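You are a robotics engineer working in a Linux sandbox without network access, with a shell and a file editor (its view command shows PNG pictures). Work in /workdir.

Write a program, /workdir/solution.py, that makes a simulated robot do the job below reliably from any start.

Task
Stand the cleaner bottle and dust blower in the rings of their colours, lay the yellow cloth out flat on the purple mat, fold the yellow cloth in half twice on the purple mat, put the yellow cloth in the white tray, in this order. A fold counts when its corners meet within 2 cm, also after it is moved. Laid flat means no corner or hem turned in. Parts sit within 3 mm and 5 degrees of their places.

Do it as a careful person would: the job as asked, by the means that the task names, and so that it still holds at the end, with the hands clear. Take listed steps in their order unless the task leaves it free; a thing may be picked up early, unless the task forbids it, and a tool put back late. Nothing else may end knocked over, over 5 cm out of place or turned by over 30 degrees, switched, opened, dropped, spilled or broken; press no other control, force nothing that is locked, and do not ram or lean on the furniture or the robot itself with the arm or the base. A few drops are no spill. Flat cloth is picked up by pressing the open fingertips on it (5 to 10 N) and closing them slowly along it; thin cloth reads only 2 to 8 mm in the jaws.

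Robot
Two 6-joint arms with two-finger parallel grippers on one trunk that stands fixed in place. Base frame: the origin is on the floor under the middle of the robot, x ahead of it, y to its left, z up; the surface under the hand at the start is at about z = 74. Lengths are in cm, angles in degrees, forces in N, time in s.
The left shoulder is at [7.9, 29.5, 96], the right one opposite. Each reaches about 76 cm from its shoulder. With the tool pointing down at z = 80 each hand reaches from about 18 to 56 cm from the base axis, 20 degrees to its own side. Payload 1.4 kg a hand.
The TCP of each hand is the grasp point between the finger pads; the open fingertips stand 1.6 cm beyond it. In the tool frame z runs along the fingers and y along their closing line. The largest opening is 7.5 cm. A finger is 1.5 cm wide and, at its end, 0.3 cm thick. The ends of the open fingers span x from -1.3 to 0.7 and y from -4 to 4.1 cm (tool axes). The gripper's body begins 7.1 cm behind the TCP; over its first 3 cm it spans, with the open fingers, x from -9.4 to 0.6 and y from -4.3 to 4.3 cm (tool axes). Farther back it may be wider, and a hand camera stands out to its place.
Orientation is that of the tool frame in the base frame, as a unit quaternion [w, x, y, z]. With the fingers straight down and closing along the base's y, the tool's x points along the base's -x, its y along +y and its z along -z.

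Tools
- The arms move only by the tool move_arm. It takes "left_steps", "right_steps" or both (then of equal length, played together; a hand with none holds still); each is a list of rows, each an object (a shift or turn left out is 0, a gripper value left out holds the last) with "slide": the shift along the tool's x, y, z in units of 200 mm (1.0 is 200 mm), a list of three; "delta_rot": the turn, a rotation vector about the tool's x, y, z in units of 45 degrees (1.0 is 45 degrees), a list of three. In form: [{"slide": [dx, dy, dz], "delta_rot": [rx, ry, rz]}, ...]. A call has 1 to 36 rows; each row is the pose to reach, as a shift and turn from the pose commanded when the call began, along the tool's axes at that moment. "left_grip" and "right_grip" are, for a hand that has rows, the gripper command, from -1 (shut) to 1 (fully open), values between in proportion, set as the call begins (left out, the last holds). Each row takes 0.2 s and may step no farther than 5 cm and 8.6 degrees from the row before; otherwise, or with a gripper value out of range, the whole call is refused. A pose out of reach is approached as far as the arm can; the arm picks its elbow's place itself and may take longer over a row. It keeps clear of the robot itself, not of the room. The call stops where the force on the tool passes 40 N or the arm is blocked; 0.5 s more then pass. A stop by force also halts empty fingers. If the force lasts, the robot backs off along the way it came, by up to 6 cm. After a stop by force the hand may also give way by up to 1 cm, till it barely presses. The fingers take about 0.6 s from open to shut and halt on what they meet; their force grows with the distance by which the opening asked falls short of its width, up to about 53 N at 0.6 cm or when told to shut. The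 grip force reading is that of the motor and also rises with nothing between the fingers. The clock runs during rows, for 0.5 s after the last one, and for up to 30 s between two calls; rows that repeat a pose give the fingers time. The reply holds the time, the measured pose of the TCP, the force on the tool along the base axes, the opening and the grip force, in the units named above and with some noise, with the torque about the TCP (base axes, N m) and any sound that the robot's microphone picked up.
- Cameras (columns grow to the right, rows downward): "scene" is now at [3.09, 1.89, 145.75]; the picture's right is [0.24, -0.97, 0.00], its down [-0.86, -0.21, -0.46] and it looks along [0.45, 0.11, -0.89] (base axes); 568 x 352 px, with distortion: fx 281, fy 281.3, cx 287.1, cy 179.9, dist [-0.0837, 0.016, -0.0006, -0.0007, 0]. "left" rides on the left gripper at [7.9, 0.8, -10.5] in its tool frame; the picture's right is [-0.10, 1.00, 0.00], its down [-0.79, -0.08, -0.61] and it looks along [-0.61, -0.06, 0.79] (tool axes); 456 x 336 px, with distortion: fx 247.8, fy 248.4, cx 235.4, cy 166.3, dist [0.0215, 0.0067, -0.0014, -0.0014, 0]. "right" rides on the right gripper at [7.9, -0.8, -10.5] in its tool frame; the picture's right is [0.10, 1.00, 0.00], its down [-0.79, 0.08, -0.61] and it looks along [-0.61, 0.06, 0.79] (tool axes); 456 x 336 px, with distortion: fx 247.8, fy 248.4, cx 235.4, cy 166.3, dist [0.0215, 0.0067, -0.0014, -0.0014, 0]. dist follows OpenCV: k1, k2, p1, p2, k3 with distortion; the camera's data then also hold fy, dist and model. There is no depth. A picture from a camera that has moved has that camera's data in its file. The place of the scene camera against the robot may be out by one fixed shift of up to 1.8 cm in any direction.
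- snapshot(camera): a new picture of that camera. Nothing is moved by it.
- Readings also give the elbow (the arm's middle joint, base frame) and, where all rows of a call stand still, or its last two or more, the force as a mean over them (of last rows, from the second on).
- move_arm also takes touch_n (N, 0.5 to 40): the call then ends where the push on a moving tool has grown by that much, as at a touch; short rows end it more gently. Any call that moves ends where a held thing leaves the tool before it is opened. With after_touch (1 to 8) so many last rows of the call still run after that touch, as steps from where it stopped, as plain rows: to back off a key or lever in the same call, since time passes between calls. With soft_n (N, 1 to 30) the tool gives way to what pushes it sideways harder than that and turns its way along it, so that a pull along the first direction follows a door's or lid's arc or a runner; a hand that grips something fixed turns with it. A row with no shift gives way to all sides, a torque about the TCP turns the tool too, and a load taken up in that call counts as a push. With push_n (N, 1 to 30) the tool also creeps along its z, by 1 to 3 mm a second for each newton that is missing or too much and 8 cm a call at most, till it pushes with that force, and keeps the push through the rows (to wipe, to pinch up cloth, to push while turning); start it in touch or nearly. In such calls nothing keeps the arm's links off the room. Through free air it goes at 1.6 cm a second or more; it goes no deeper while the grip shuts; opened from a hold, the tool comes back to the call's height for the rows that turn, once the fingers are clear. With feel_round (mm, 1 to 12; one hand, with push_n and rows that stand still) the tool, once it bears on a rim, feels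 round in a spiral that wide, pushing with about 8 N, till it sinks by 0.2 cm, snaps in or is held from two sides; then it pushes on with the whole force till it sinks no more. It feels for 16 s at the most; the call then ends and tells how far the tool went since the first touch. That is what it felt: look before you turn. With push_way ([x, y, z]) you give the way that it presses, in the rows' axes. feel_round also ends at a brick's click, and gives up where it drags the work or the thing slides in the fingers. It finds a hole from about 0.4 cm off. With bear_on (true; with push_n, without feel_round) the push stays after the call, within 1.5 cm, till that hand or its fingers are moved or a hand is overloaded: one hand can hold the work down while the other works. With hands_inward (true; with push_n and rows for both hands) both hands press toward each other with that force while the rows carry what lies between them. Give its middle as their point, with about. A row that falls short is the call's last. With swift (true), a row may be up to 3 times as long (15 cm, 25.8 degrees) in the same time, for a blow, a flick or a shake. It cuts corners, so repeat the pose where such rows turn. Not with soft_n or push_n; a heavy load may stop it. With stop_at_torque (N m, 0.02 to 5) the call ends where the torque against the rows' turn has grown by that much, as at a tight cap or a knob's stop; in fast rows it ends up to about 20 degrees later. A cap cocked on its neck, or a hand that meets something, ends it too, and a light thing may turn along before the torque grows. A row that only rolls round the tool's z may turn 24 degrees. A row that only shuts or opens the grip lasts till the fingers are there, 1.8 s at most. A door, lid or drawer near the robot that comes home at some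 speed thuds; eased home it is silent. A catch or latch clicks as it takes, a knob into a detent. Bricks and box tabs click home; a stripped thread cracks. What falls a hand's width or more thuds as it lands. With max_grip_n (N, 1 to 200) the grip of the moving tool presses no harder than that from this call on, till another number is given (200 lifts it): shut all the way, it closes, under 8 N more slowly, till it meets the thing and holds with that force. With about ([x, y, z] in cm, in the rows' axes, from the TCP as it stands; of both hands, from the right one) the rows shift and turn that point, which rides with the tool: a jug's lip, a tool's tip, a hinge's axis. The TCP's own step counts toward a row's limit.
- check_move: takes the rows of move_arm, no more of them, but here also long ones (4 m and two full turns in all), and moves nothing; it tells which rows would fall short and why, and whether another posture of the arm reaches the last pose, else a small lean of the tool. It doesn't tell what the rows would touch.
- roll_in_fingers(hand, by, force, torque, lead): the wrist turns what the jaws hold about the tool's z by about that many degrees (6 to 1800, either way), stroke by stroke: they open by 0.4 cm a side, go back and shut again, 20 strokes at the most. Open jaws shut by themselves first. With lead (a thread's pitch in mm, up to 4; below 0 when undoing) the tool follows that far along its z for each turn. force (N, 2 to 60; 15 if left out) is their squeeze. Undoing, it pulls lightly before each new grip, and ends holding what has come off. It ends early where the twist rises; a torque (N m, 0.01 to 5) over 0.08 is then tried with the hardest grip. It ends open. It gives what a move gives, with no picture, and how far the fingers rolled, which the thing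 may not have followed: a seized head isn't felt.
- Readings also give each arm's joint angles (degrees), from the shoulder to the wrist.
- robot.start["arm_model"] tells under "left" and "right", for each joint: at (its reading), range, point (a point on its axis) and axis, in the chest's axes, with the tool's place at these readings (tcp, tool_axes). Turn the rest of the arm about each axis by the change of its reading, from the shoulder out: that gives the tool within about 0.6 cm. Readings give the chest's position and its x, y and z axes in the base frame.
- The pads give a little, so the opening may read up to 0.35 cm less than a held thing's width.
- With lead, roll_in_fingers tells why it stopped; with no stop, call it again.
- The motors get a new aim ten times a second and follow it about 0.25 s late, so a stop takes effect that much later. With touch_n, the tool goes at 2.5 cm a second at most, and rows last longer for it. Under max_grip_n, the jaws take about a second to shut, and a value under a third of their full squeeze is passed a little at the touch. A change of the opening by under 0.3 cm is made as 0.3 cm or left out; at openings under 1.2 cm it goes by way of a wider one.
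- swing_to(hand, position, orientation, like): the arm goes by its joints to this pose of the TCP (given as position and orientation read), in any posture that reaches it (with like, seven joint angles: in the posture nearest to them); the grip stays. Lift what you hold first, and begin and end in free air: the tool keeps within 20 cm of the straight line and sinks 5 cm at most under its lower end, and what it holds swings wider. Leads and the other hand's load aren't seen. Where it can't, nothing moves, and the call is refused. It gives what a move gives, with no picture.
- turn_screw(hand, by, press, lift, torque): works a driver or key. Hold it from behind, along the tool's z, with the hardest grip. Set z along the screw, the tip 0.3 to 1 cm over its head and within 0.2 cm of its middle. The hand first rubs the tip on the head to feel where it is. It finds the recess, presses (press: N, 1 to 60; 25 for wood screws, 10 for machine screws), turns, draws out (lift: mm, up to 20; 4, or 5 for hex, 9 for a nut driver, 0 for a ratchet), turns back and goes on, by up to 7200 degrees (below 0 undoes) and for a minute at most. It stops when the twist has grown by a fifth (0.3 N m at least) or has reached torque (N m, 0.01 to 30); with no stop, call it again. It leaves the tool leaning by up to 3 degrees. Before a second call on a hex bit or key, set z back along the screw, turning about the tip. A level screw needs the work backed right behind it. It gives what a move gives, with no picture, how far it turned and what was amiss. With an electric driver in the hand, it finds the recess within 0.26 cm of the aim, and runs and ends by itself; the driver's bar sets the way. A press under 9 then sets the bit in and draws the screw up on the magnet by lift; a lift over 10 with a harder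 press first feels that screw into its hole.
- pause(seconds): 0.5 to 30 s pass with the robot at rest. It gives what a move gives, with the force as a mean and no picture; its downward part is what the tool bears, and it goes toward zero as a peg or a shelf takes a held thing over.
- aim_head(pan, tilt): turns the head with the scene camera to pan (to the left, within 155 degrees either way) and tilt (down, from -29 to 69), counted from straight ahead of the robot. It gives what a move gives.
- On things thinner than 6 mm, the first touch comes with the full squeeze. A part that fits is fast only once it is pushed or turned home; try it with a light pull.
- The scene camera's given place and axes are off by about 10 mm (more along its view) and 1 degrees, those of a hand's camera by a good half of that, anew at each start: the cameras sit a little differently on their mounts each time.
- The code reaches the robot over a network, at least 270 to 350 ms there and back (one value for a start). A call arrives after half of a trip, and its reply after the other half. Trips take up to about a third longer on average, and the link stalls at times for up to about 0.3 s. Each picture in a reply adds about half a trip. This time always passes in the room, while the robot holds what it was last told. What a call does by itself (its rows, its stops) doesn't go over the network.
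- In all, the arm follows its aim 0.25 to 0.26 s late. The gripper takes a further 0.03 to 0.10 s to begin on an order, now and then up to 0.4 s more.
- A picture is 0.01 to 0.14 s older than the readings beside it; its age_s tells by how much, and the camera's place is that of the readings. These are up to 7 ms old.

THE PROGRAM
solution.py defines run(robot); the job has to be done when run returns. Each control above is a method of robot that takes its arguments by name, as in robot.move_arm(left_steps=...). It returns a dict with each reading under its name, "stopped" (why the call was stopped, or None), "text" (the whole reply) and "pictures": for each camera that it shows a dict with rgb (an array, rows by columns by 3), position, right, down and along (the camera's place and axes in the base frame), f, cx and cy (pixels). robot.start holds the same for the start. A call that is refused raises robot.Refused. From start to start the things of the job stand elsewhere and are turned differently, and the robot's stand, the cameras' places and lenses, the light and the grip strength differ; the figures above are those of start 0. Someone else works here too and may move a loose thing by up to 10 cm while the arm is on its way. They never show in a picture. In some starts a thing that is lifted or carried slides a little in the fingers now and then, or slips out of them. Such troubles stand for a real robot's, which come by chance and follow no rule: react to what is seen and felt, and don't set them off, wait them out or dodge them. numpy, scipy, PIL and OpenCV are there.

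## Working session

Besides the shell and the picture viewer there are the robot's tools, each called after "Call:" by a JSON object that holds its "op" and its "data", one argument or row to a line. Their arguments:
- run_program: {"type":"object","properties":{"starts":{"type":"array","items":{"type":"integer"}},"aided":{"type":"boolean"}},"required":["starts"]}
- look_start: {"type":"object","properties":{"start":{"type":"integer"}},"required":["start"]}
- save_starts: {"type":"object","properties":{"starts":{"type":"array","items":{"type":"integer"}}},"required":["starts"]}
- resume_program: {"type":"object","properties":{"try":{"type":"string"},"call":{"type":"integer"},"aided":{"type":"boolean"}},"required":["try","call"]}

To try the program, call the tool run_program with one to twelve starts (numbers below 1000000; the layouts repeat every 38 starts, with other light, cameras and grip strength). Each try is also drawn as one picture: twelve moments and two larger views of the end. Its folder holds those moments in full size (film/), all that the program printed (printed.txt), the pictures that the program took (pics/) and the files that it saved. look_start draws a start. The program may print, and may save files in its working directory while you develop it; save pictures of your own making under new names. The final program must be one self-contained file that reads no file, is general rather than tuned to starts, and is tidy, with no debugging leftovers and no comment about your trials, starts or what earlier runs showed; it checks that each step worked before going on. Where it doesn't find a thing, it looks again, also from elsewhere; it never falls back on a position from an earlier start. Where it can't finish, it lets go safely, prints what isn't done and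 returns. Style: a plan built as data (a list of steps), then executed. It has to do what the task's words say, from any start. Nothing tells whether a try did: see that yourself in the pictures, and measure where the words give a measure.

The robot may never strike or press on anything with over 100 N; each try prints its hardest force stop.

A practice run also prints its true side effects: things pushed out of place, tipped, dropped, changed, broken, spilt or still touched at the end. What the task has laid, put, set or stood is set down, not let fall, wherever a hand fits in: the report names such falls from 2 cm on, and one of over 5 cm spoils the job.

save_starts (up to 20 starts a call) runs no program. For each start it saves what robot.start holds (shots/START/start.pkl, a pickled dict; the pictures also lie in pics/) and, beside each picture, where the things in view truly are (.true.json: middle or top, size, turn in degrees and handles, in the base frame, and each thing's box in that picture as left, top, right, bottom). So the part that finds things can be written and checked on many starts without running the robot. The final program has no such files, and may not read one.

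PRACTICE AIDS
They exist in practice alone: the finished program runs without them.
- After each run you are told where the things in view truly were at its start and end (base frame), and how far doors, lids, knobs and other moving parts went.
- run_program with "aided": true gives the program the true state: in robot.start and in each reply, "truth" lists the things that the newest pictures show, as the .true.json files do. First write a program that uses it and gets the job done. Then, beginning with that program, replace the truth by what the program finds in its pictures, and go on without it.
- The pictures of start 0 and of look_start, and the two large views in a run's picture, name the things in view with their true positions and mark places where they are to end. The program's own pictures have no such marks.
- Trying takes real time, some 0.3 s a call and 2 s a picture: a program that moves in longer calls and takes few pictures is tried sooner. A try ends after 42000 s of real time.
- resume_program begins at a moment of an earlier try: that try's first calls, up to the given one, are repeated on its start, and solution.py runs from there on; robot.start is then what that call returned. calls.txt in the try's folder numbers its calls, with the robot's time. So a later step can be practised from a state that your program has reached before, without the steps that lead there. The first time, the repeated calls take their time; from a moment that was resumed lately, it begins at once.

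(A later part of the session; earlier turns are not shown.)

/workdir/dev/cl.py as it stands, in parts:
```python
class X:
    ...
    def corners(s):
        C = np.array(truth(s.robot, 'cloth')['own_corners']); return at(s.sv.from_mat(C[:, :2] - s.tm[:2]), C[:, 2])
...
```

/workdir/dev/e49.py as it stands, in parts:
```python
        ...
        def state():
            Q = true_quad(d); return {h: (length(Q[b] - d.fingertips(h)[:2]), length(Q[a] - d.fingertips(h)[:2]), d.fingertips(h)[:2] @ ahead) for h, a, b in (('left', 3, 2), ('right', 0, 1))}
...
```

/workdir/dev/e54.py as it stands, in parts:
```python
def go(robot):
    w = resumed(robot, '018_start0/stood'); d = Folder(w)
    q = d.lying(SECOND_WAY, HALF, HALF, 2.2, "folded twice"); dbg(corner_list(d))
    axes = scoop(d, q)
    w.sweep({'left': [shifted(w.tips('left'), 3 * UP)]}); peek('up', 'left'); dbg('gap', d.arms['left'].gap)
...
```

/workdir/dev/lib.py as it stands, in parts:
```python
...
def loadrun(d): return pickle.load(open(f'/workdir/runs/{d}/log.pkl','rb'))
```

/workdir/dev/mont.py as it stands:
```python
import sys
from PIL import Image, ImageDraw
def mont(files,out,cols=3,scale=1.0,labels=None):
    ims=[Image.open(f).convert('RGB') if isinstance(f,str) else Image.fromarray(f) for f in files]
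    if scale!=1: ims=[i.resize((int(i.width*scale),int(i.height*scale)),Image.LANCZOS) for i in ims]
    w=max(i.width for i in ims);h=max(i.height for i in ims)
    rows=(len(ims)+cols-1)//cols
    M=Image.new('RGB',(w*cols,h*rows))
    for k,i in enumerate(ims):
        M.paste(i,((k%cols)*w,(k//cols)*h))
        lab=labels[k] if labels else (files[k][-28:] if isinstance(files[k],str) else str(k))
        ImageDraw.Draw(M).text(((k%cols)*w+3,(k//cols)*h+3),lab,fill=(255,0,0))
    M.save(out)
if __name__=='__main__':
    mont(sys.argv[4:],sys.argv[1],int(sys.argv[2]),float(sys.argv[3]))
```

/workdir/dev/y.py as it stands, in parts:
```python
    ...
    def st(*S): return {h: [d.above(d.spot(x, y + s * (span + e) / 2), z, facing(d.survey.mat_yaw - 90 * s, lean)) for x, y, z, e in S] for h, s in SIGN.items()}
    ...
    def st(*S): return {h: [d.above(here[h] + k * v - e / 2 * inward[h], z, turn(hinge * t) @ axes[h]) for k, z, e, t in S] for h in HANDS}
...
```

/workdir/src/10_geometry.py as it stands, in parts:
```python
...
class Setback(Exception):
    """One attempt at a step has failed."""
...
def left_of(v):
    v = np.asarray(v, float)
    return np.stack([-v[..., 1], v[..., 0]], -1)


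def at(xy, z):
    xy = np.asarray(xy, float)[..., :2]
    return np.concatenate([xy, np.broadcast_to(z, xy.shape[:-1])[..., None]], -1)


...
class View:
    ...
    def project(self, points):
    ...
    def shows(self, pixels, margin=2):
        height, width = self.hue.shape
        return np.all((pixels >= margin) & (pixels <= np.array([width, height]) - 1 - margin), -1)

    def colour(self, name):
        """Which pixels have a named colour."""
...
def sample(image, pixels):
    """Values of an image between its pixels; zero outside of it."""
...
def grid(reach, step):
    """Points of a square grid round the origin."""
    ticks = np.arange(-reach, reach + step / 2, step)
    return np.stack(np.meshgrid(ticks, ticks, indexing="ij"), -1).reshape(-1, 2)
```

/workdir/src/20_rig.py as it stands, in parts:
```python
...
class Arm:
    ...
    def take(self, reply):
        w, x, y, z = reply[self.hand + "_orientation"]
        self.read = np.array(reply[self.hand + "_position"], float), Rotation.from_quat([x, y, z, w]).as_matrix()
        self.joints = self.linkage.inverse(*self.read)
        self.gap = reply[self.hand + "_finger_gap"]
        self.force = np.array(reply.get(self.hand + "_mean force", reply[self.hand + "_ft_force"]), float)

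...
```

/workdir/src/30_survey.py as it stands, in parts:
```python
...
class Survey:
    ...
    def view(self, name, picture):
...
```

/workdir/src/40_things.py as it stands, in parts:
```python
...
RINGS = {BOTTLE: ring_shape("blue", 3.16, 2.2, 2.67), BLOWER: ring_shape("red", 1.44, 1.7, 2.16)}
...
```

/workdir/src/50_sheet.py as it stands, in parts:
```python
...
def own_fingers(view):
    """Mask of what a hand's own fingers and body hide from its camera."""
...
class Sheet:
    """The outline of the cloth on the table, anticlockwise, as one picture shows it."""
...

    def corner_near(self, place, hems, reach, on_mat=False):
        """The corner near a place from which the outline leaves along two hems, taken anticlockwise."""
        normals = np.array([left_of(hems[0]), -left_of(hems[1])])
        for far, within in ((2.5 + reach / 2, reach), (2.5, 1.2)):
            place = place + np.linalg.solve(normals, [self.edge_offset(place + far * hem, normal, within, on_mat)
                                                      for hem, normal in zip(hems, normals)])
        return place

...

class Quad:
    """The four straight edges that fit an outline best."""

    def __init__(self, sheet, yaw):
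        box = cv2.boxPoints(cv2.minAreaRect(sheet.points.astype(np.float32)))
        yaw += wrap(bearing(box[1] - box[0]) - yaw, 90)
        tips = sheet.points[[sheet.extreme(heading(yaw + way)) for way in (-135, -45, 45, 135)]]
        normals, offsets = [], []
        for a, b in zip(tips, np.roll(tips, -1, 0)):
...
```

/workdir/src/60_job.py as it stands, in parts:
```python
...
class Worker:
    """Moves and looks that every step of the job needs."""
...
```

```bash
cd /workdir && grep -n "TRAY\|CLOTH_SPOT\|COMPARTMENT" src/40_things.py src/30_survey.py | head -30; cat src/70_stand.py; grep -v "^\[[0-9]*\]   <" runs/086*/dbg.txt
```

```text
src/40_things.py:148:TRAY = np.array([33.0, 25.6])                   # outer depth and width
src/40_things.py:149:TRAY_FLOOR, TRAY_RIM = 0.4, 2.8                 # over the table
src/40_things.py:151:CLOTH_SPOT = (-3.8, 0.0)                        # the middle of the large compartment
src/40_things.py:152:COMPARTMENT = 24.6                              # its depth and width
src/40_things.py:159:    rim = np.vstack([line * TRAY for line, _ in sides])
src/40_things.py:167:            inside, outside = (sample(pale, view.project(at(middles[:, None] + (rim + side * band * out) @ frame.T, table + TRAY_RIM)))


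class Stander:
    """Stands the bottle and the blower in their rings."""

    def __init__(self, worker):
        self.worker = worker
        self.rig, self.survey, self.poses = worker.rig, worker.survey, worker.poses

    def on_bench(self, point):
        x, y = self.survey.to_mat(point)
        return abs(x) < MAT[0] / 2 + 1 and abs(y) < 56

    def ring_spot(self, thing):
        return self.worker.in_tray(RING_SPOTS[thing])

    def spot_in(self, view, thing):
        """Looks for a thing all over one picture and notes its pose."""
        RINGS[thing].blot(view, (self.ring_spot(thing), np.eye(3)), 1.0)
        score, pose = thing.find(view, self.worker.table, self.on_bench)
        if score < 0.18:
            return False
        standing = pose[1][2, 2] > 0.5
        self.poses[thing] = thing.fit(view, pose, [1, 1, 0.2, 0.5, 0.5, 0.5] if standing else [1, 1, 0.6, 6, 6, 10])[1]
        return True

    def locate(self, thing):
        """Finds the tray and both things; for the one wanted, with the hands' cameras too if need be."""
        worker = self.worker
        view = worker.overview()
        if not worker.locate_tray(view) and not worker.tray:
            raise Trouble("the tray is not in sight")
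        seen = {each: self.spot_in(view, each) for each in RINGS}
        if seen[thing]:
            return
        for hand, arm in worker.arms.items():
            for reach, twist in ((30, 0), (30, 50), (42, 85), (30, -50), (42, -85)):
                way = arm.bearing_to(self.survey.mat_middle)
                worker.travel(hand, (at(arm.linkage.base + reach * heading(way), worker.table + 22), facing(way + twist, 5)))
                if self.spot_in(self.survey.look(hand), thing):
                    return
            worker.park(hand)
        raise Trouble(f"the {thing.name} is not in sight")

    @staticmethod
    def way_in(grasp):
        """The far and the near pose on the way to a grasp, then the grasp."""
        return [shifted(grasp, grasp[1] @ back) for back in ([3.5, 0, -13], [2, 0, -4], [0, 0, 0])]

    @staticmethod
    def upright(hold, spot, yaw):
        """The tool's pose that stands a held thing on a spot."""
        axis = hold[1][:, 2]
        axes = facing(yaw, math.degrees(math.atan2(-axis[0], -axis[2])))
        axes = turn(np.degrees(np.cross(axes @ axis, UP))) @ axes
        return spot - axes @ hold[0], axes

    def best_setting(self, hand, thing, hold, spot):
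        """Merit and yaw of the best way to stand a held thing on a spot."""
        options = []
        for twist in range(-90, 91, 15):
            yaw = self.worker.arms[hand].bearing_to(spot) + twist
            pose = self.upright(hold, spot, yaw)
            margin = self.worker.margin(hand, self.way_in(pose) + [shifted(pose, 5 * UP)], thing)
            options.append((min(margin, 1.5) - 0.008 * abs(twist), yaw))
        return max(options)

    def grasps(self, hand, thing):
        """Ways to take a thing where it is, the best first: merit, the tool's pose and the hold that it gives."""
        base, frame = self.poses[thing]
        axis = frame[:, 2]
        point = base + axis * GRIP_LEVEL[thing]
        if axis[2] > 0.9:
            way = self.worker.arms[hand].bearing_to(point)
            styles = [(way + twist, lean, 0.008 * abs(twist) + 0.02 * abs(lean - 22))
                      for lean in (14, 22, 32, 44, 56, 64, 72) for twist in range(-90, 91, 15)]
        else:
            styles = [(bearing(axis) + twist, lean, 0) for twist in (0, 180) for lean in (-33, -22, -10, 10, 25, 35, 44)]
        options = []
        for yaw, lean, cost in styles:
            grasp = point, facing(yaw, lean)
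            margin = self.worker.margin(hand, self.way_in(grasp) + [shifted(grasp, 5 * UP)], thing)
            options.append((min(margin, 1.5) - cost, grasp, ((base - point) @ grasp[1], grasp[1].T @ frame)))
        return sorted(options, key=lambda option: -option[0])

    def free_spots(self, thing):
        """Places on the mat where a thing can be put down for a new grasp, those near its ring first."""
        spots = at(self.survey.from_mat(grid(18, 6) - [4, 0]), self.worker.table)
        spots = spots[self.worker.free_space(spots + 3 * UP, thing) > 8]
        return spots[np.argsort(length(spots - self.ring_spot(thing)))][::2]

    def plan(self, thing):
        """Hand, grasp and the spot to stand the thing on: None for its ring, if one grasp allows that."""
        options = {}
        for hand in HANDS:
            for merit, grasp, hold in self.grasps(hand, thing):
                if merit > -1.3:
                    options.setdefault((hand, round(math.atan2(hold[1][0, 2], hold[1][2, 2]), 1)), (merit, grasp, hold))
        standing = self.poses[thing][1][2, 2] > 0.9
        for spot in [None] * int(standing) + list(self.free_spots(thing)):
            plans = []
            for (hand, _), (merit, grasp, hold) in options.items():
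                setting = self.best_setting(hand, thing, hold, self.ring_spot(thing) if spot is None else spot)[0]
                if setting > -0.3:
                    plans.append((merit + setting, hand, grasp, spot))
            if plans:
                return max(plans, key=lambda plan: plan[0])[1:]
        return None

    def lay_anew(self, thing):
        """Lays a fallen thing down where a hand can take it so as to stand it up."""
        merit, grasp, hand = max(((*self.grasps(hand, thing)[0][:2], hand) for hand in HANDS), key=lambda option: option[0])
        if merit < -1.3:
            raise Trouble(f"no hand gets at the {thing.name}")
        hold = self.pick(hand, thing, grasp)
        if hold is None:
            return
        for spot in self.free_spots(thing)[::-1]:
            for twist in (80, -80, 120, -120, 40, -40, 0):
                pose = spot + thing.radius * UP, turn([0, 0, twist]) @ grasp[1]
                if self.worker.margin(hand, self.way_in(pose), load=(thing, hold)) > 1:
                    self.poses[thing] = pose[0] + pose[1] @ hold[0], pose[1] @ hold[1]
                    if self.plan(thing):
                        self.worker.travel(hand, shifted(pose, 4 * UP), (thing, hold), step=2.5)
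                        self.rig.move({hand: shifted(pose, -0.3 * UP)}, step=0.5, touch_n=7)
                        return self.let_go(hand)
        self.rig.move({hand: grasp}, step=0.5, touch_n=7)
        self.let_go(hand)
        raise Trouble(f"the {thing.name} cannot be stood up")

    def pick(self, hand, thing, grasp):
        """Goes to a thing, looking again on the way, and grips it; gives the hold, or None if that failed."""
        worker, arm = self.worker, self.worker.arms[hand]
        if not worker.travel(hand, self.way_in(grasp)[0], opening=JAWS, hold=1):
            return None
        standing = self.poses[thing][1][2, 2] > 0.9
        spread = [1, 1, 0.25, 1, 1, 1] if standing else [1, 1, 0.6, 6, 6, 10]
        for stage in (1, 2, 3):
            view = self.survey.look(hand)
            score, pose = thing.search(view, self.poses[thing], 3 if stage == 1 else 0.9, 0.3)
            share, pose = thing.fit(view, pose, spread)
            point = pose[0] + pose[1][:, 2] * GRIP_LEVEL[thing]
            if score < 0.2 or share < 0.4 or length(point - grasp[0]) > (4, 1.5, 1)[stage - 1]:
                self.rig.move({hand: self.way_in(grasp)[0]})
                return None
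            self.poses[thing] = pose
            twist = 0 if standing else wrap(bearing(pose[1][:, 2]) - bearing(grasp[1][:, 1]) - 90, 180)
            grasp = point, turn([0, 0, twist]) @ grasp[1]
            if not self.rig.move({hand: self.way_in(grasp)[min(stage, 2)]}, step=2, hold=1, exact=stage > 1):
                self.rig.move({hand: self.way_in(grasp)[0]})
                return None
        position, axes = arm.pose
        hold = (pose[0] - position) @ axes * [1, 0, 1], axes.T @ pose[1]
        self.rig.grip([hand], 0, max_grip_n=20)
        self.rig.grip([hand], 0)
        if not (self.holding(hand) and self.rig.move({hand: shifted(arm.goal, 5 * UP)}, step=1.5)):
            self.let_go(hand)
            return None
        return hold

    def holding(self, hand):
        return 2.5 < self.worker.arms[hand].gap < 5.4

    def let_go(self, hand):
        self.rig.grip([hand], JAWS)
        self.rig.move({hand: self.way_in(self.worker.arms[hand].goal)[1::-1]}, step=2, hold=1)

    def see_hold(self, hand, view, thing, hold):
        """The hold as a picture shows it; the thing may have slid or turned between the fingers."""
        position, axes = self.worker.arms[hand].pose

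        def turned(roll, pitch):
            change = axes @ turn([0, pitch, 0]) @ turn([roll, 0, 0])
            return position + change @ hold[0], change @ hold[1]

        roll = max(range(-20, 21, 2), key=lambda angle: thing.likeness(view, turned(angle, 0))[0] * (1 if angle else 1.2))
        guesses, slides = [], np.arange(-1, 4.1, 0.5)
        for pitch in range(-40, 41, 8):
            pose = turned(roll, pitch)
            scores = thing.likeness(view, pose, -slides[:, None] * pose[1][:, 2])
            guesses += [(score * (1 if pitch or slide else 1.3) - 0.002 * abs(pitch), shifted(pose, -slide * pose[1][:, 2]))
                        for score, slide in zip(scores, slides)]
        fits = [(0.25, turned(roll, 0))]
        for favour, pose in ((0.1, turned(roll, 0)), (-0.05, max(guesses, key=lambda guess: guess[0])[1])):
            along = np.c_[np.cross(axes[:, 1], pose[1][:, 2]), axes[:, 1], pose[1][:, 2]]
            share, pose = thing.fit(view, pose, [0.1, 0.15, 0.4, 4 if roll else 1.5, 3, 1], along, SQUEEZED[thing])
            fits.append((share + favour, pose))
        pose = max(fits, key=lambda fit: fit[0])[1]
        return (pose[0] - position) @ axes, axes.T @ pose[1]

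    def held_pose(self, hand, hold):
        position, axes = self.worker.arms[hand].pose
        return position + axes @ hold[0], axes @ hold[1]

    def lower(self, hand, hold, spot, yaw):
        """Lowers the held thing till it bears on something; gives how high its foot is then over the spot."""
        for touch in (5, 7, 8, 9):
            before = self.held_pose(hand, hold)[0][2]
            self.rig.move({hand: self.upright(hold, spot - 0.9 * UP, yaw)}, step=0.4, exact=touch == 5, touch_n=touch)
            height = self.held_pose(hand, hold)[0][2]
            if (touch > 5 and before - height < 0.25) or height < spot[2] + 0.3 or not self.holding(hand):
                break
        return height - spot[2]

    def set_down(self, hand, thing, hold, spot):
        """Stands the held thing on the mat."""
        yaw = self.best_setting(hand, thing, hold, spot)[1]
        lift = max(0, self.worker.table + 14 - self.worker.arms[hand].goal[0][2])
        self.worker.travel(hand, shifted(self.worker.arms[hand].goal, lift * UP), (thing, hold), step=2.5)
        for height in (5, 1.5):
            if self.holding(hand):
                self.worker.travel(hand, self.upright(hold, spot + height * UP, yaw), (thing, hold), step=2.5, hold=1)
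                hold = self.see_hold(hand, self.survey.look(hand), thing, hold)
        if self.holding(hand):
            self.lower(hand, hold, spot, yaw)
        self.let_go(hand)

    def beside_ring(self, hand, thing, hold, yaw):
        """Poses with the held thing next to its ring, those first from which the camera sees all of the ring."""
        spot, options = self.ring_spot(thing), []
        ring = spot + at([(RINGS[thing].radius + 1) * heading(way) for way in range(0, 360, 45)], 1)
        for side in (-9, -6, 6, 9):
            for dip in (0, 15, 30, 45):
                for back in (2.5, 6, 10, 14):
                    shift = at(side * heading(yaw + 90) - back * heading(yaw), max(RINGS[thing].height, 2.6) + 1.8)
                    position, axes = self.upright(hold, spot + shift, yaw)
                    pose = position, axes @ turn([0, dip, 0])
                    eye = position + pose[1] @ self.survey.mounts[hand][0]
                    x, _, z = (spot - eye) @ pose[1]
                    hidden = thing.hides((position + pose[1] @ hold[0], pose[1] @ hold[1]), ring, eye, reach=28).mean()
                    margin = self.worker.margin(hand, [pose], load=(thing, hold))
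                    options.append((min(margin, 1) + min(-x / z - 0.27, 0) * 10 - 2 * hidden -
                                    0.01 * dip - 0.03 * back - 0.03 * abs(side), pose))
        return [pose for _, pose in sorted(options, key=lambda option: -option[0])]

    def see_ring(self, hand, thing, hold):
        """The hold and the ring's place from one picture; the latter is None if the ring is not there."""
        view = self.survey.look(hand)
        hold = self.see_hold(hand, view, thing, hold)
        ring, held = RINGS[thing], self.held_pose(hand, hold)
        thing.blot(view, held)
        score, pose = ring.search(view, (self.ring_spot(thing), np.eye(3)), 3, 0.3)
        fits = [ring.fit(view, shifted(pose, shift * view.axes[:, 1] * [1, 1, 0]), [1, 1, 0.25, 0.3, 0.3, 0.3], cover=(thing, held))
                for shift in (0, -0.5, 0.5)]
        share, pose = max(fits, key=lambda fit: fit[0])
        return hold, pose[0] if share > 0.6 and score > 0.4 else None

    def line_up(self, hand, thing, hold, spot, yaw):
        """The ring's place, corrected sideways by a picture with the held thing over it."""
        view, held, along = self.survey.look(hand), self.held_pose(hand, hold), turn([0, 0, yaw])
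        share, pose = RINGS[thing].fit(view, (spot, np.eye(3)), [0.03, 0.3, 0.03, 0.1, 0.1, 0.1], along, cover=(thing, held))
        return pose[0] if share > 0.4 else spot

    def insert(self, hand, thing, hold):
        """Carries the held thing to its ring and lowers it in; gives whether it stands there, and the hold."""
        worker, rim, unseen = self.worker, RINGS[thing].height, 0
        for nudge in [(0, 0), (0, 0), (0.4, 0), (-0.4, 0), (0, 0.4), (0, -0.4), (0.75, 0), (-0.75, 0)]:
            yaw = self.best_setting(hand, thing, hold, self.ring_spot(thing))[1]
            worker.travel(hand, self.beside_ring(hand, thing, hold, yaw)[unseen], (thing, hold), step=2.5, hold=1)
            if not self.holding(hand):
                break
            hold, spot = self.see_ring(hand, thing, hold)
            if spot is None:
                worker.locate_tray(self.survey.look("scene"))
                unseen += 1
                continue
            merit, yaw = self.best_setting(hand, thing, hold, spot)
            if merit < -0.7:
                break
            self.rig.move({hand: self.upright(hold, spot + (rim + 2.2) * UP, yaw)}, step=1.5, exact=True)
            self.rig.move({hand: self.upright(hold, spot + (rim + 1.4) * UP, yaw)}, step=0.5, hold=1, exact=True)
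            spot = self.line_up(hand, thing, hold, spot, yaw) + turn([0, 0, yaw]) @ at(nudge, 0)
            self.rig.move({hand: self.upright(hold, spot + (rim + 0.6) * UP, yaw)}, step=0.5, hold=1, exact=True)
            if self.holding(hand) and self.lower(hand, hold, spot, yaw) < 0.7 and self.holding(hand):
                self.poses[thing] = spot, np.eye(3)
                return True, hold
            if not self.holding(hand):
                break
            clear = spot[2] + rim + 2 - self.held_pose(hand, hold)[0][2]
            self.rig.move({hand: shifted(worker.arms[hand].goal, max(clear, 1.5) * UP)}, step=1)
        return False, hold

    def stands(self, view, thing, spot, leeway):
        """Whether a picture shows the thing upright on a spot."""
        score, pose = thing.search(view, (spot, np.eye(3)), 2.4, 0.3)
        pose = thing.fit(view, pose, [1, 1, 0.2, 0.5, 0.5, 0.5], cover=(RINGS[thing], (spot, np.eye(3))))[1]
        return score > 0.18 and length(pose[0][:2] - spot[:2]) < leeway

    def stand(self, thing):
        for _ in range(10):
            self.locate(thing)
            plan = self.plan(thing)
            if plan is None:
                self.lay_anew(thing)
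                continue
            hand, grasp, spot = plan
            hold = self.pick(hand, thing, grasp)
            if hold is None:
                continue
            seated, hold = self.insert(hand, thing, hold) if spot is None else (False, hold)
            if seated:
                self.let_go(hand)
                spot = self.poses[thing][0]
                if self.stands(self.survey.look(hand), thing, spot, 1.0) or self.stands(self.worker.overview(), thing, spot, 1.0):
                    return
            elif self.holding(hand):
                spots = self.free_spots(thing) if spot is None else [spot]
                self.set_down(hand, thing, hold, max(spots, key=lambda s: min(self.best_setting(hand, thing, hold, s)[0], 1)))
            else:
                self.let_go(hand)
        raise Trouble(f"the {thing.name} does not stand in its ring")
[2]    lying folded twice sides [17.4 17.7 18.3 18.6] ragged 0.8 blunt 1.0 mid [47.4 -0.2] yaw 142
[2] (48.8 -7.1 0.1) (49.4 -7.6 0.4) (48.7 -8.9 0.6) (49.0 -7.6 1.4)
[2] margin 0.36068217851234863
[8] low tip [-1.07  0.56 -0.17]
[9]    STOPPED stopped in row 3 (left hand): the force on the tool passed its limit at 40 N (the readings are from after the stop); the commanded pose is now the mea
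[10]    STOPPED stopped in row 3 (left hand): the force on the tool passed its limit at 40 N (the readings are from after the stop); the commanded pose is now the mea
[12] low tip -0.54 (48.8 -7.1 0.1) (49.4 -7.6 0.4) (48.7 -8.9 0.6) (49.0 -7.6 1.4)
[15] low tip -2.93 (48.8 -7.1 0.1) (49.4 -7.6 0.4) (48.7 -8.9 0.6) (49.1 -7.6 1.4)
[18] gap 0.37 max 2.04 (0.1 0.1 1.3) (-1.1 -0.4 0.5) (0.4 -0.2 0.4) (0.6 0.6 0.1)
[20] gap 0.37
[20] == END t=503
```

```bash
cd /workdir && grep -v "^\[[0-9]*\]   <" runs/085*/dbg.txt; cat dev/g.py dev/v.py; python - <<'E'
import pickle
L=pickle.load(open('runs/085_start0/log.pkl','rb'))
print(L['extra'])
for l in L['log'][::-1]:
    if 'truth' in l[2]:
        print([t for t in l[2]['truth'] if 'cloth' in t['name']]); break
E
```

```text
[1] -- fold_once () t=354
[3]    lying flat sides [35.8 35.3 35.4 36. ] ragged 0.5 blunt 0.4 mid [42.3  0.2] yaw 1
[10]    pinched left [42.1 16.5] yaw -90 lean 8 gap 0.28 right [ 42.5 -16.2] yaw 90 lean 8 gap 0.22
[11]    held left gap 0.28 +[15.6 37.8] -[14.9 37.1] right gap 0.22 +[37.3 15.8] -[37.8 16.3]
[13]    carried (17.5 6.3 7.1) (19.8 6.8 5.4) (43.9 -18.9 5.7) (42.5 -19.0 5.7) [0.28, 0.22]
[15]    carried (23.5 12.7 0.4) (23.2 11.2 0.1) (48.0 -14.6 0.3) (47.2 -14.1 1.0) [0.28, 0.22]
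[22]    lying folded sides [17.7 35.3 17.6 36.5] ragged 0.7 blunt 1.0 mid [41.5  0.4] yaw 45
[22] == rough1 max 1.46  L 1.46 (1.2 0.8 0.3) R 1.24 (-0.3 1.0 0.7)
[29]    pull left 0.00 past 1.20 right 0.00 past -0.15 max 1.46  L 1.46 (1.2 0.8 0.3) R 1.28 (-0.1 1.0 0.8)
[31]    pull left 0.02 past 1.13 right 0.21 past -0.01 max 1.37  L 1.37 (1.1 0.7 0.3) R 1.27 (-0.0 1.0 0.8)
[33]    pull left 0.02 past 0.99 right 0.53 past 0.35 max 1.33  L 1.18 (1.0 0.6 0.3) R 1.33 (0.3 0.9 0.9)
[35]    pull left 0.02 past 0.85 right 1.01 past 0.77 max 1.35  L 0.94 (0.8 0.3 0.3) R 1.35 (0.8 0.6 0.9)
[38]    lying folded sides [18.  35.8 17.6 36. ] ragged 0.6 blunt 0.8 mid [41.7  0.3] yaw 45
[38] == FOLD1 max 1.35  L 0.94 (0.8 0.3 0.3) R 1.35 (0.8 0.6 0.9)
[38] -- fold_twice () t=423
[39]    lying folded sides [18.  35.8 17.6 36. ] ragged 0.6 blunt 0.7 mid [41.7  0.3] yaw 45
[46]    down right [0.08 0.18] h 0.10
[49]    shut 0.73 max 1.29  L 1.05 (0.8 0.6 0.3) R 1.29 (0.9 0.1 0.9)
[56]    down left [ 0.07 -0.13] h 0.32
[59]    shut 0.22 max 1.36  L 1.19 (1.1 0.5 0.2) R 1.36 (1.1 0.3 0.7)
[60]    held left gap 0.22 +[22.  22.3] -[22.8 21.8] right gap 0.71 +[16.3 15.8] -[16.5 16.1]
[62]    carried (51.7 -10.8 5.2) (54.9 -11.8 4.7) (54.6 -13.2 4.7) (55.6 -12.2 5.2) [0.22, 0.29]
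[64]    carried (48.8 -7.1 0.1) (49.4 -7.6 0.4) (48.7 -8.9 0.6) (49.0 -7.6 1.4) [0.22, 0.28]
[71]    lying folded twice sides [17.4 17.6 18.3 18.7] ragged 0.8 blunt 1.0 mid [47.4 -0.2] yaw 142
[71] == FOLD2 max 1.87 (0.2 0.1 1.4) (-1.1 -0.4 0.6) (0.4 -0.2 0.4) (0.5 0.5 0.1)
[71] == END t=481
# usage: g.py run [xscale] [ccols] [substring filters]: montage of tagged pictures
import sys,pickle,numpy as np
sys.path.insert(0,'/workdir/dev')
from mont import mont
scale=.75; cols=4; runs=[]; filt=[]
for a in sys.argv[1:]:
    if a[0]=='x' and a[1] in '.0123': scale=float(a[1:])
    elif a[0]=='c' and a[1:].isdigit(): cols=int(a[1:])
    elif '_start' in a: runs.append(a)
    else: filt.append(a)
ims=[];labs=[]
for run in runs:
    D=pickle.load(open(f'/workdir/runs/{run}/log.pkl','rb')); L=D['log']
    for tag,n in D['extra']:
        c=L[n-1][1]['camera']
        if filt and not any((f==tag+':'+c or f==tag or (f.endswith('*') and tag.startswith(f[:-1])) or f==':'+c) for f in filt): continue
        im=L[n-1][2]['pictures'][c]['rgb']
        ims.append(np.ascontiguousarray(np.array(__import__('cv2').resize(im[40:280,122:448],(456,336))) if c=='scene' else im[::-1,::-1])); labs.append(f'{run[9:]} {n} {tag}')
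mont(ims,'/workdir/view/a.png',cols,scale,labs)
# usage: v.py [xscale] [ccols] run:call ...
import sys,pickle,numpy as np
sys.path.insert(0,'/workdir/dev')
from mont import mont
scale=1;cols=3;ims=[];labs=[];C={}
for a in sys.argv[1:]:
    if a[0]=='x': scale=float(a[1:])
    elif a[0]=='c': cols=int(a[1:])
    else:
        run,ns=a.split(':'); run=run if '_' in run else run+'_start0'
        L=C.setdefault(run,pickle.load(open(f'/workdir/runs/{run}/log.pkl','rb'))['log'])
        for n in ns.split(','):
            l=L[int(n)-1]; c=l[1]['camera']; im=l[2]['pictures'][c]['rgb']
            ims.append(np.ascontiguousarray(np.array(__import__('cv2').resize(im[70:250,170:414],(456,336),interpolation=2)) if c=='scene' else im[::-1,::-1])); labs.append(f'{run} {n}')
mont(ims,'/workdir/view/a.png',cols,scale,labs)
[('flat', 3), ('pinched', 11), ('carry', 13), ('carry', 15), ('laid', 16), ('laid', 17), ('folded', 22), ('c', 23), ('c', 29), ('c', 31), ('c', 33), ('c', 35), ('folded', 38), ('folded', 39), ('edge_near', 41), ('down', 46), ('shut', 48), ('shut', 49), ('edge_near', 51), ('down', 56), ('shut', 58), ('shut', 59), ('pinched', 60), ('carry', 62), ('carry', 64), ('laid', 65), ('laid', 66), ('folded_twice', 71)]
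[{'name': 'yellow cloth', 'centre': [48.1, 3.9, 74.7], 'corners': [[60.3, 5.7, 75.6], [46.3, 14.9, 76.4], [36.0, 2.2, 75.2], [50.0, -8.7, 74.6]], 'top_z': 77.1, 'own_corners': [[50.1, -6.9, 74.1], [50.7, -7.4, 74.4], [50.0, -8.7, 74.6], [50.3, -7.4, 75.4]], 'lies_open': 0.26}]
```

```bash
cd /workdir && python dev/g.py 085 x1.6 c2 edge_near down:right shut:right
```

```text
Traceback (most recent call last):
  File "/workdir/dev/g.py", line 19, in <module>
    mont(ims,'/workdir/view/a.png',cols,scale,labs)
    ~~~~^^^^^^^^^^^^^^^^^^^^^^^^^^^^^^^^^^^^^^^^^^^
  File "/workdir/dev/mont.py", line 6, in mont
    w=max(i.width for i in ims);h=max(i.height for i in ims)
ValueError: max() iterable argument is empty
```

View /workdir/view/a.png

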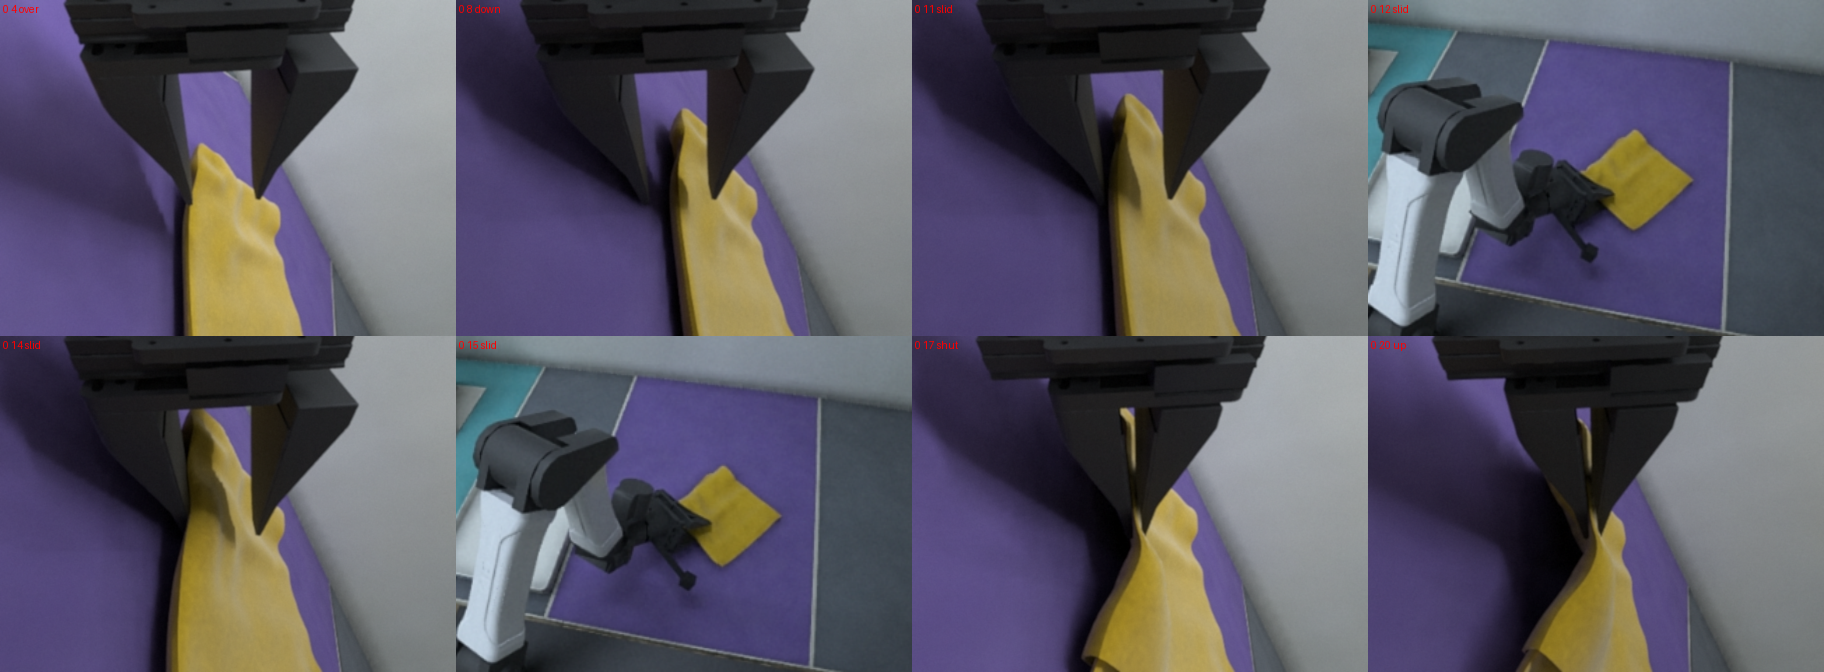

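```bash
cd /workdir && python dev/v.py x1.4 c3 085:41,46,48,16,17,66
```

```text
(no output)
```

View /workdir/view/a.png

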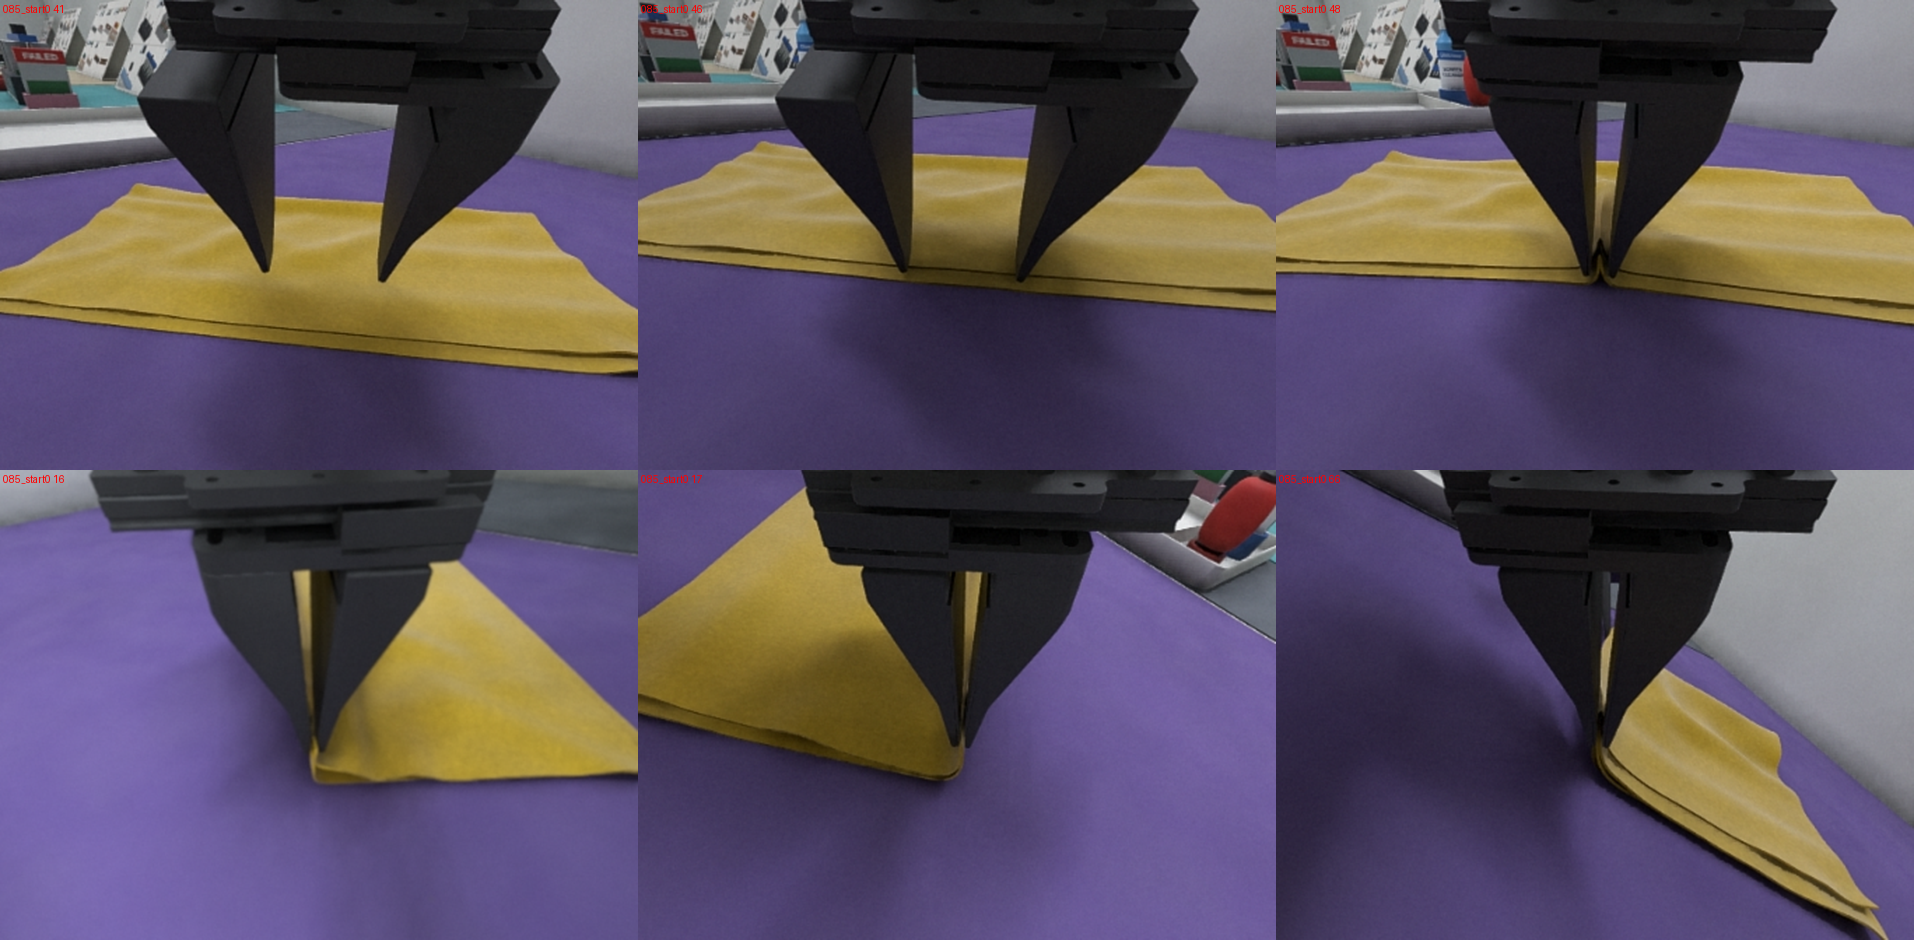

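```bash
cd /workdir && cat dev/lib.py dev/k7.py; grep -n "def look" -A22 src/30_survey.py; grep -n "def view" -A22 src/30_survey.py; ls runs | tail -15; for r in runs/08[0-4]*; do echo $r; python - <<E
import pickle
L=pickle.load(open('$r/log.pkl','rb'))
print([(t,n,L['log'][n-1][1]['camera'][0]) for t,n in L['extra']])
E
done
```

```text
import sys,json,glob,os,pickle
sys.path.insert(0,'/workdir/dev')
for f in sorted(glob.glob('/workdir/src/*.py')): exec(compile(open(f).read(),f,'exec'))
from mont import mont
from PIL import Image
np.set_printoptions(suppress=True,linewidth=200,precision=2)
def start(s):
    d=pickle.load(open(f'/workdir/shots/{s}/start.pkl','rb')); T={}
    for c in ['scene','left','right']:
        for t in json.load(open(f'/workdir/shots/{s}/pics/000_{c}.true.json'))['things']:
            T[t['name'].split()[-1]+('_top' if 'top' in t else '')]=t
    return d,T
def loadpic(f):
    p=json.load(open(f[:-4]+'.json')); p['rgb']=np.array(Image.open(f).convert('RGB')); return p
def loadrun(d): return pickle.load(open(f'/workdir/runs/{d}/log.pkl','rb'))
exec(open('/workdir/dev/k6.py').read().split("print('strip")[0])
for gamma in (25,35,45,60):
  for e in ((32,4),(32,10),(37,4),(37,10)):
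    n=heading(gamma); t=left_of(n); e=np.array(e,float); row=[]
    for sway,sl in ((0,-20),(0,-8),(180,8),(180,20)):
      best=None
      for ol in (20,30):
        res=[]
        for k,z,roll in ((20,20,10),(9,5,40),(0,1.3,40)):
            P={'right':w.reaching('right',d.above(e-k*t-8.3*n,z,ax(gamma,ol,t,roll))),'left':w.reaching('left',d.above(e-k*t+8.3*n,z,ax(gamma+sway,sl,t,roll)))}
            res.append((min(check(h,P[h]) for h in HANDS),room(P),trail(P['left'],t),math.degrees(math.asin(P['left'][1][:2,2]@n))))
        res=np.array(res); cand=(min(res[:,0].min(),res[:,1].min()),ol,res)
        if best is None or cand[0]>best[0]: best=cand
      res=best[2]; row.append('S%d/%d O%d m%4.1f r%4.1f hang %2.0f/%3.0f'%(sway,sl,best[1],res[:,0].min(),res[:,1].min(),res[0,2],res[0,3]))
    print(gamma,e,' | '.join(row),flush=True)
99:    def look(self, name):
100-        return self.view(name, self.rig.call("snapshot", camera=name)["pictures"][name])
101-
102-    def add(self, view):
103-        """Takes a picture into the calibration."""
104-        pixels = mat_border(view)
105-        if len(pixels) > 20:
106-            self.borders.append((view, view.local_rays(pixels)))
107-
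108-    def add_fingers(self, views):
109-        """Takes the fingertips of one hand into the calibration, from several of its pictures."""
110-        ends = finger_ends(views)
111-        if ends is not None:
112-            self.fingers[views[0].name] = views[0].local_rays(ends)
113-
114-    def tips_seen(self, hand, state):
115-        """Both open fingertips in the axes of their camera."""
116-        part = state[self.PARTS[hand]]
117-        position, axes = self.mounts[hand]
118-        return (TIP_SEEN * [[1, -1, 1], [1, 1, 1]] - position - axes @ part[6:9]) @ axes @ turn(part[9:])
119-
120-    def border_misses(self, view, rays, state):
121-        """By how many pixels each ray misses each of the mat's four edges, and where it meets the table."""
89:    def view(self, name, picture):
90-        view = View(picture)
91-        view.name = name
92-        if name in HANDS:
93-            arm = self.rig.arms[name]
94-            view.joints, view.tool, view.hand_pose, view.gap = arm.joints, arm.read, arm.pose, arm.gap
95-            self.mounts.setdefault(name, ((view.given[0] - arm.read[0]) @ arm.read[1], arm.read[1].T @ view.given[1]))
96-        view.position, view.axes = self.camera(view, self.state)
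97-        return view
98-
99-    def look(self, name):
100-        return self.view(name, self.rig.call("snapshot", camera=name)["pictures"][name])
101-
102-    def add(self, view):
103-        """Takes a picture into the calibration."""
104-        pixels = mat_border(view)
105-        if len(pixels) > 20:
106-            self.borders.append((view, view.local_rays(pixels)))
107-
108-    def add_fingers(self, views):
109-        """Takes the fingertips of one hand into the calibration, from several of its pictures."""
110-        ends = finger_ends(views)
111-        if ends is not None:
072_start0
073_start0
074_start0
075_start8
076_start0
077_start0
078_start0
079_start0
080_start0
081_start0
082_start0
083_start0
084_start0
085_start0
086_start0
runs/080_start0
[('survey_bench', 2, 's'), ('up', 11, 's'), ('two_fold', 12, 's'), ('trouble', 14, 's')]
runs/081_start0
[('c', 2, 's'), ('c', 8, 's'), ('c', 10, 's'), ('c', 13, 's'), ('c', 19, 's'), ('c', 21, 's'), ('c', 24, 's'), ('c', 30, 's'), ('c', 32, 's'), ('c', 35, 's'), ('c', 41, 's'), ('c', 43, 's'), ('c', 46, 's'), ('c', 52, 's'), ('c', 54, 's'), ('c', 57, 's'), ('c', 63, 's'), ('c', 65, 's'), ('c', 68, 's'), ('c', 74, 's'), ('c', 76, 's'), ('c', 79, 's'), ('c', 85, 's'), ('c', 87, 's'), ('c', 90, 's'), ('c', 96, 's'), ('c', 98, 's'), ('c', 101, 's'), ('c', 107, 's'), ('c', 109, 's'), ('end', 113, 's')]
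runs/082_start0
[('survey_bench', 2, 's'), ('go', 4, 'r'), ('down', 9, 'r'), ('shut', 11, 'r'), ('up', 13, 'r'), ('up', 14, 's'), ('down', 20, 'r'), ('shut', 22, 'r'), ('up', 24, 'r'), ('up', 25, 's'), ('high', 27, 'r'), ('high', 28, 's')]
runs/083_start0
[('flat', 3, 's'), ('pinched', 11, 's'), ('carry', 13, 's'), ('carry', 15, 's'), ('laid', 16, 'l'), ('laid', 17, 'r'), ('folded', 22, 's'), ('trouble', 23, 's')]
runs/084_start0
[('flat', 3, 's'), ('c', 4, 's'), ('hover', 6, 'l'), ('hover', 7, 'r'), ('press', 12, 'l'), ('press', 13, 'r'), ('hover', 16, 'l'), ('hover', 17, 'r'), ('press', 22, 'l'), ('press', 23, 'r')]
```

```bash
cd /workdir && mkdir -p old/v5 && cp src/*.py old/v5/ && python - <<'E'
import re
s=open('src/50_sheet.py').read()
a=s.index('    def corner_near(self'); b=s.index('class Quad:')
s=s[:a].rstrip()+'\n\n\n'+s[b:]
s=s.rstrip()+'''


def bare_hem(view, z, middle, way, ends):
    """How far the lower hem of a fold stands out at two places along it, or None; the upper hem shows as a dark line."""
    along, across = np.arange(-14, 14.1, 0.5), np.arange(-3, 8, 0.05)
    pixels = view.project(at(middle + along[:, None, None] * left_of(way) + across[:, None] * way, z))
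    light = sample(view.rgb @ np.float32([0.5, 0.5, 0]), pixels) + 1
    yellow = sample(view.colour("yellow"), pixels) > 0.5
    seen = (yellow[:, :120].sum(1) > 10) & ~yellow[:, 0] & view.shows(pixels[:, 40]) & (sample(own_fingers(view), pixels[:, 70]) == 0)
    if seen.sum() < 20:
        raise Setback("the yellow cloth is not where it was seen")
    dips = 1 - light / cv2.morphologyEx(light, cv2.MORPH_CLOSE, np.ones((1, 15)))
    dips = np.array([np.roll(row, -first)[:100] for row, first in zip(dips[seen], yellow[seen].argmax(1))])
    dips[:, :4] = 0
    dips = cv2.GaussianBlur(np.minimum(dips, 0.3), (9, 1), 2)
    lines = grid(3.5, 0.05) + 1
    at_along = lines.mean(1)[:, None] + np.diff(lines) * along[seen] / np.diff(ends)
    scores = dips[np.arange(len(dips)), np.clip(np.round(at_along / 0.05).astype(int), 0, 99)].mean(1)
    return scores.max(), lines[scores.argmax()] - 0.1, dips
'''
open('src/50_sheet.py','w').write(s)
E
cat > dev/rp.py <<'E'
# replay helpers: views from a run's log with the calibration of a saved state
exec(open('/workdir/dev/lib.py').read())
class Fake:
    def __init__(s,st): s.start=st
def worker_of(run,state):
    D=loadrun(run); S=pickle.load(open('/workdir/runs/'+state+'.pkl','rb')); st=dict(D['start']); st.update(S['start'])
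    w=Worker(Fake(st)); sv=w.survey; sv.state,sv.prior,sv.mounts,w.tray=S['state'],S['prior'],S['mounts'],S['tray']
    for t in RINGS:
        if t.name in S['poses']: w.poses[t]=S['poses'][t.name]
    for h,a in w.arms.items(): a.offsets=sv.state[sv.PARTS[h]][:6]
    return w,D
def view_at(w,D,n):
    L=D['log']; r=next((l[2] for l in L[:n][::-1] if 'left_position' in l[2]),None)
    if r:
        for a in w.arms.values(): a.take(r); a.told=a.read
    c=L[n-1][1]['camera']; return w.survey.view(c,L[n-1][2]['pictures'][c])
E
cat > dev/t7.py <<'E'
exec(open('/workdir/dev/rp.py').read())
import time
ims=[]
for run,n0,ns in (('085_start0',39,(41,46)),('082_start0',2,(4,9,20))):
    w,D=worker_of(run,'018_start0/stood')
    q=Quad(Sheet(view_at(w,D,n0),w.survey),45 if run[:3]=='085' else 0)
    for n in ns:
        v=view_at(w,D,n); t=time.time(); r=bare_hem(v,w.table+.2,q.corners[[0,3]].mean(0),q.ahead,(-12.7,12.7)); print(run,n,r[:2],time.time()-t)
        ims.append(np.repeat(np.clip(cv2.resize(r[2].T,(400,300))*800,0,255).astype(np.uint8)[...,None],3,2))
mont(ims,'/workdir/view/a.png',5,.8,['']*len(ims))
E
python dev/t7.py; grep -v "^\[[0-9]*\]   <" runs/082*/dbg.txt | head -20
```

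```text
085_start0 41 (np.float32(0.21742517), array([1. , 0.8])) 0.026830673217773438
085_start0 46 (np.float32(0.24924645), array([1.1, 0.9])) 0.009840965270996094
082_start0 4 (np.float32(0.19317111), array([1.25, 0.5 ])) 0.01229405403137207
082_start0 9 (np.float32(0.2326695), array([1.35, 0.6 ])) 0.009525537490844727
082_start0 20 (np.float32(0.2207036), array([1.35, 0.45])) 0.010201692581176758
[2] strip (34.3 21.1 0.2) (33.7 20.6 0.1) (36.0 -15.1 0.4) (37.1 -14.4 0.9) max 1.40  L 0.79 (0.6 0.5 0.1) R 1.40 (1.1 0.7 0.5) [[35.6, -15.1], [53.8, -13.5], [51.0, 22.0], [33.4, 21.2]]
[4] edge [-0.25 -0.2  -0.12]
[9] depth -0.3 tips off [ 0.06 -0.01] h 0.05
[11] gap 0.0 tips off [0.17 0.1 ]
[12]    STOPPED stopped in row 3 (right hand): the held thing left the tool; the commanded pose is now the measured one
[14] gap 0.0 (34.3 21.0 0.2) (33.7 20.5 0.1) (35.9 -15.0 0.4) (37.0 -14.3 0.9)
[20] depth 0.2 tips off [0.02 0.06] h 0.18
[22] gap 0.35 tips off [ 0.18 -0.43]
[25] gap 0.34 (32.5 18.5 0.2) (32.4 18.4 0.1) (34.5 -13.4 0.4) (35.8 -13.3 0.9)
[28] gap 0.34 (32.0 16.6 0.3) (31.9 16.5 0.1) (33.2 -11.3 0.3) (34.5 -11.4 0.9)
[28] == END t=479
```

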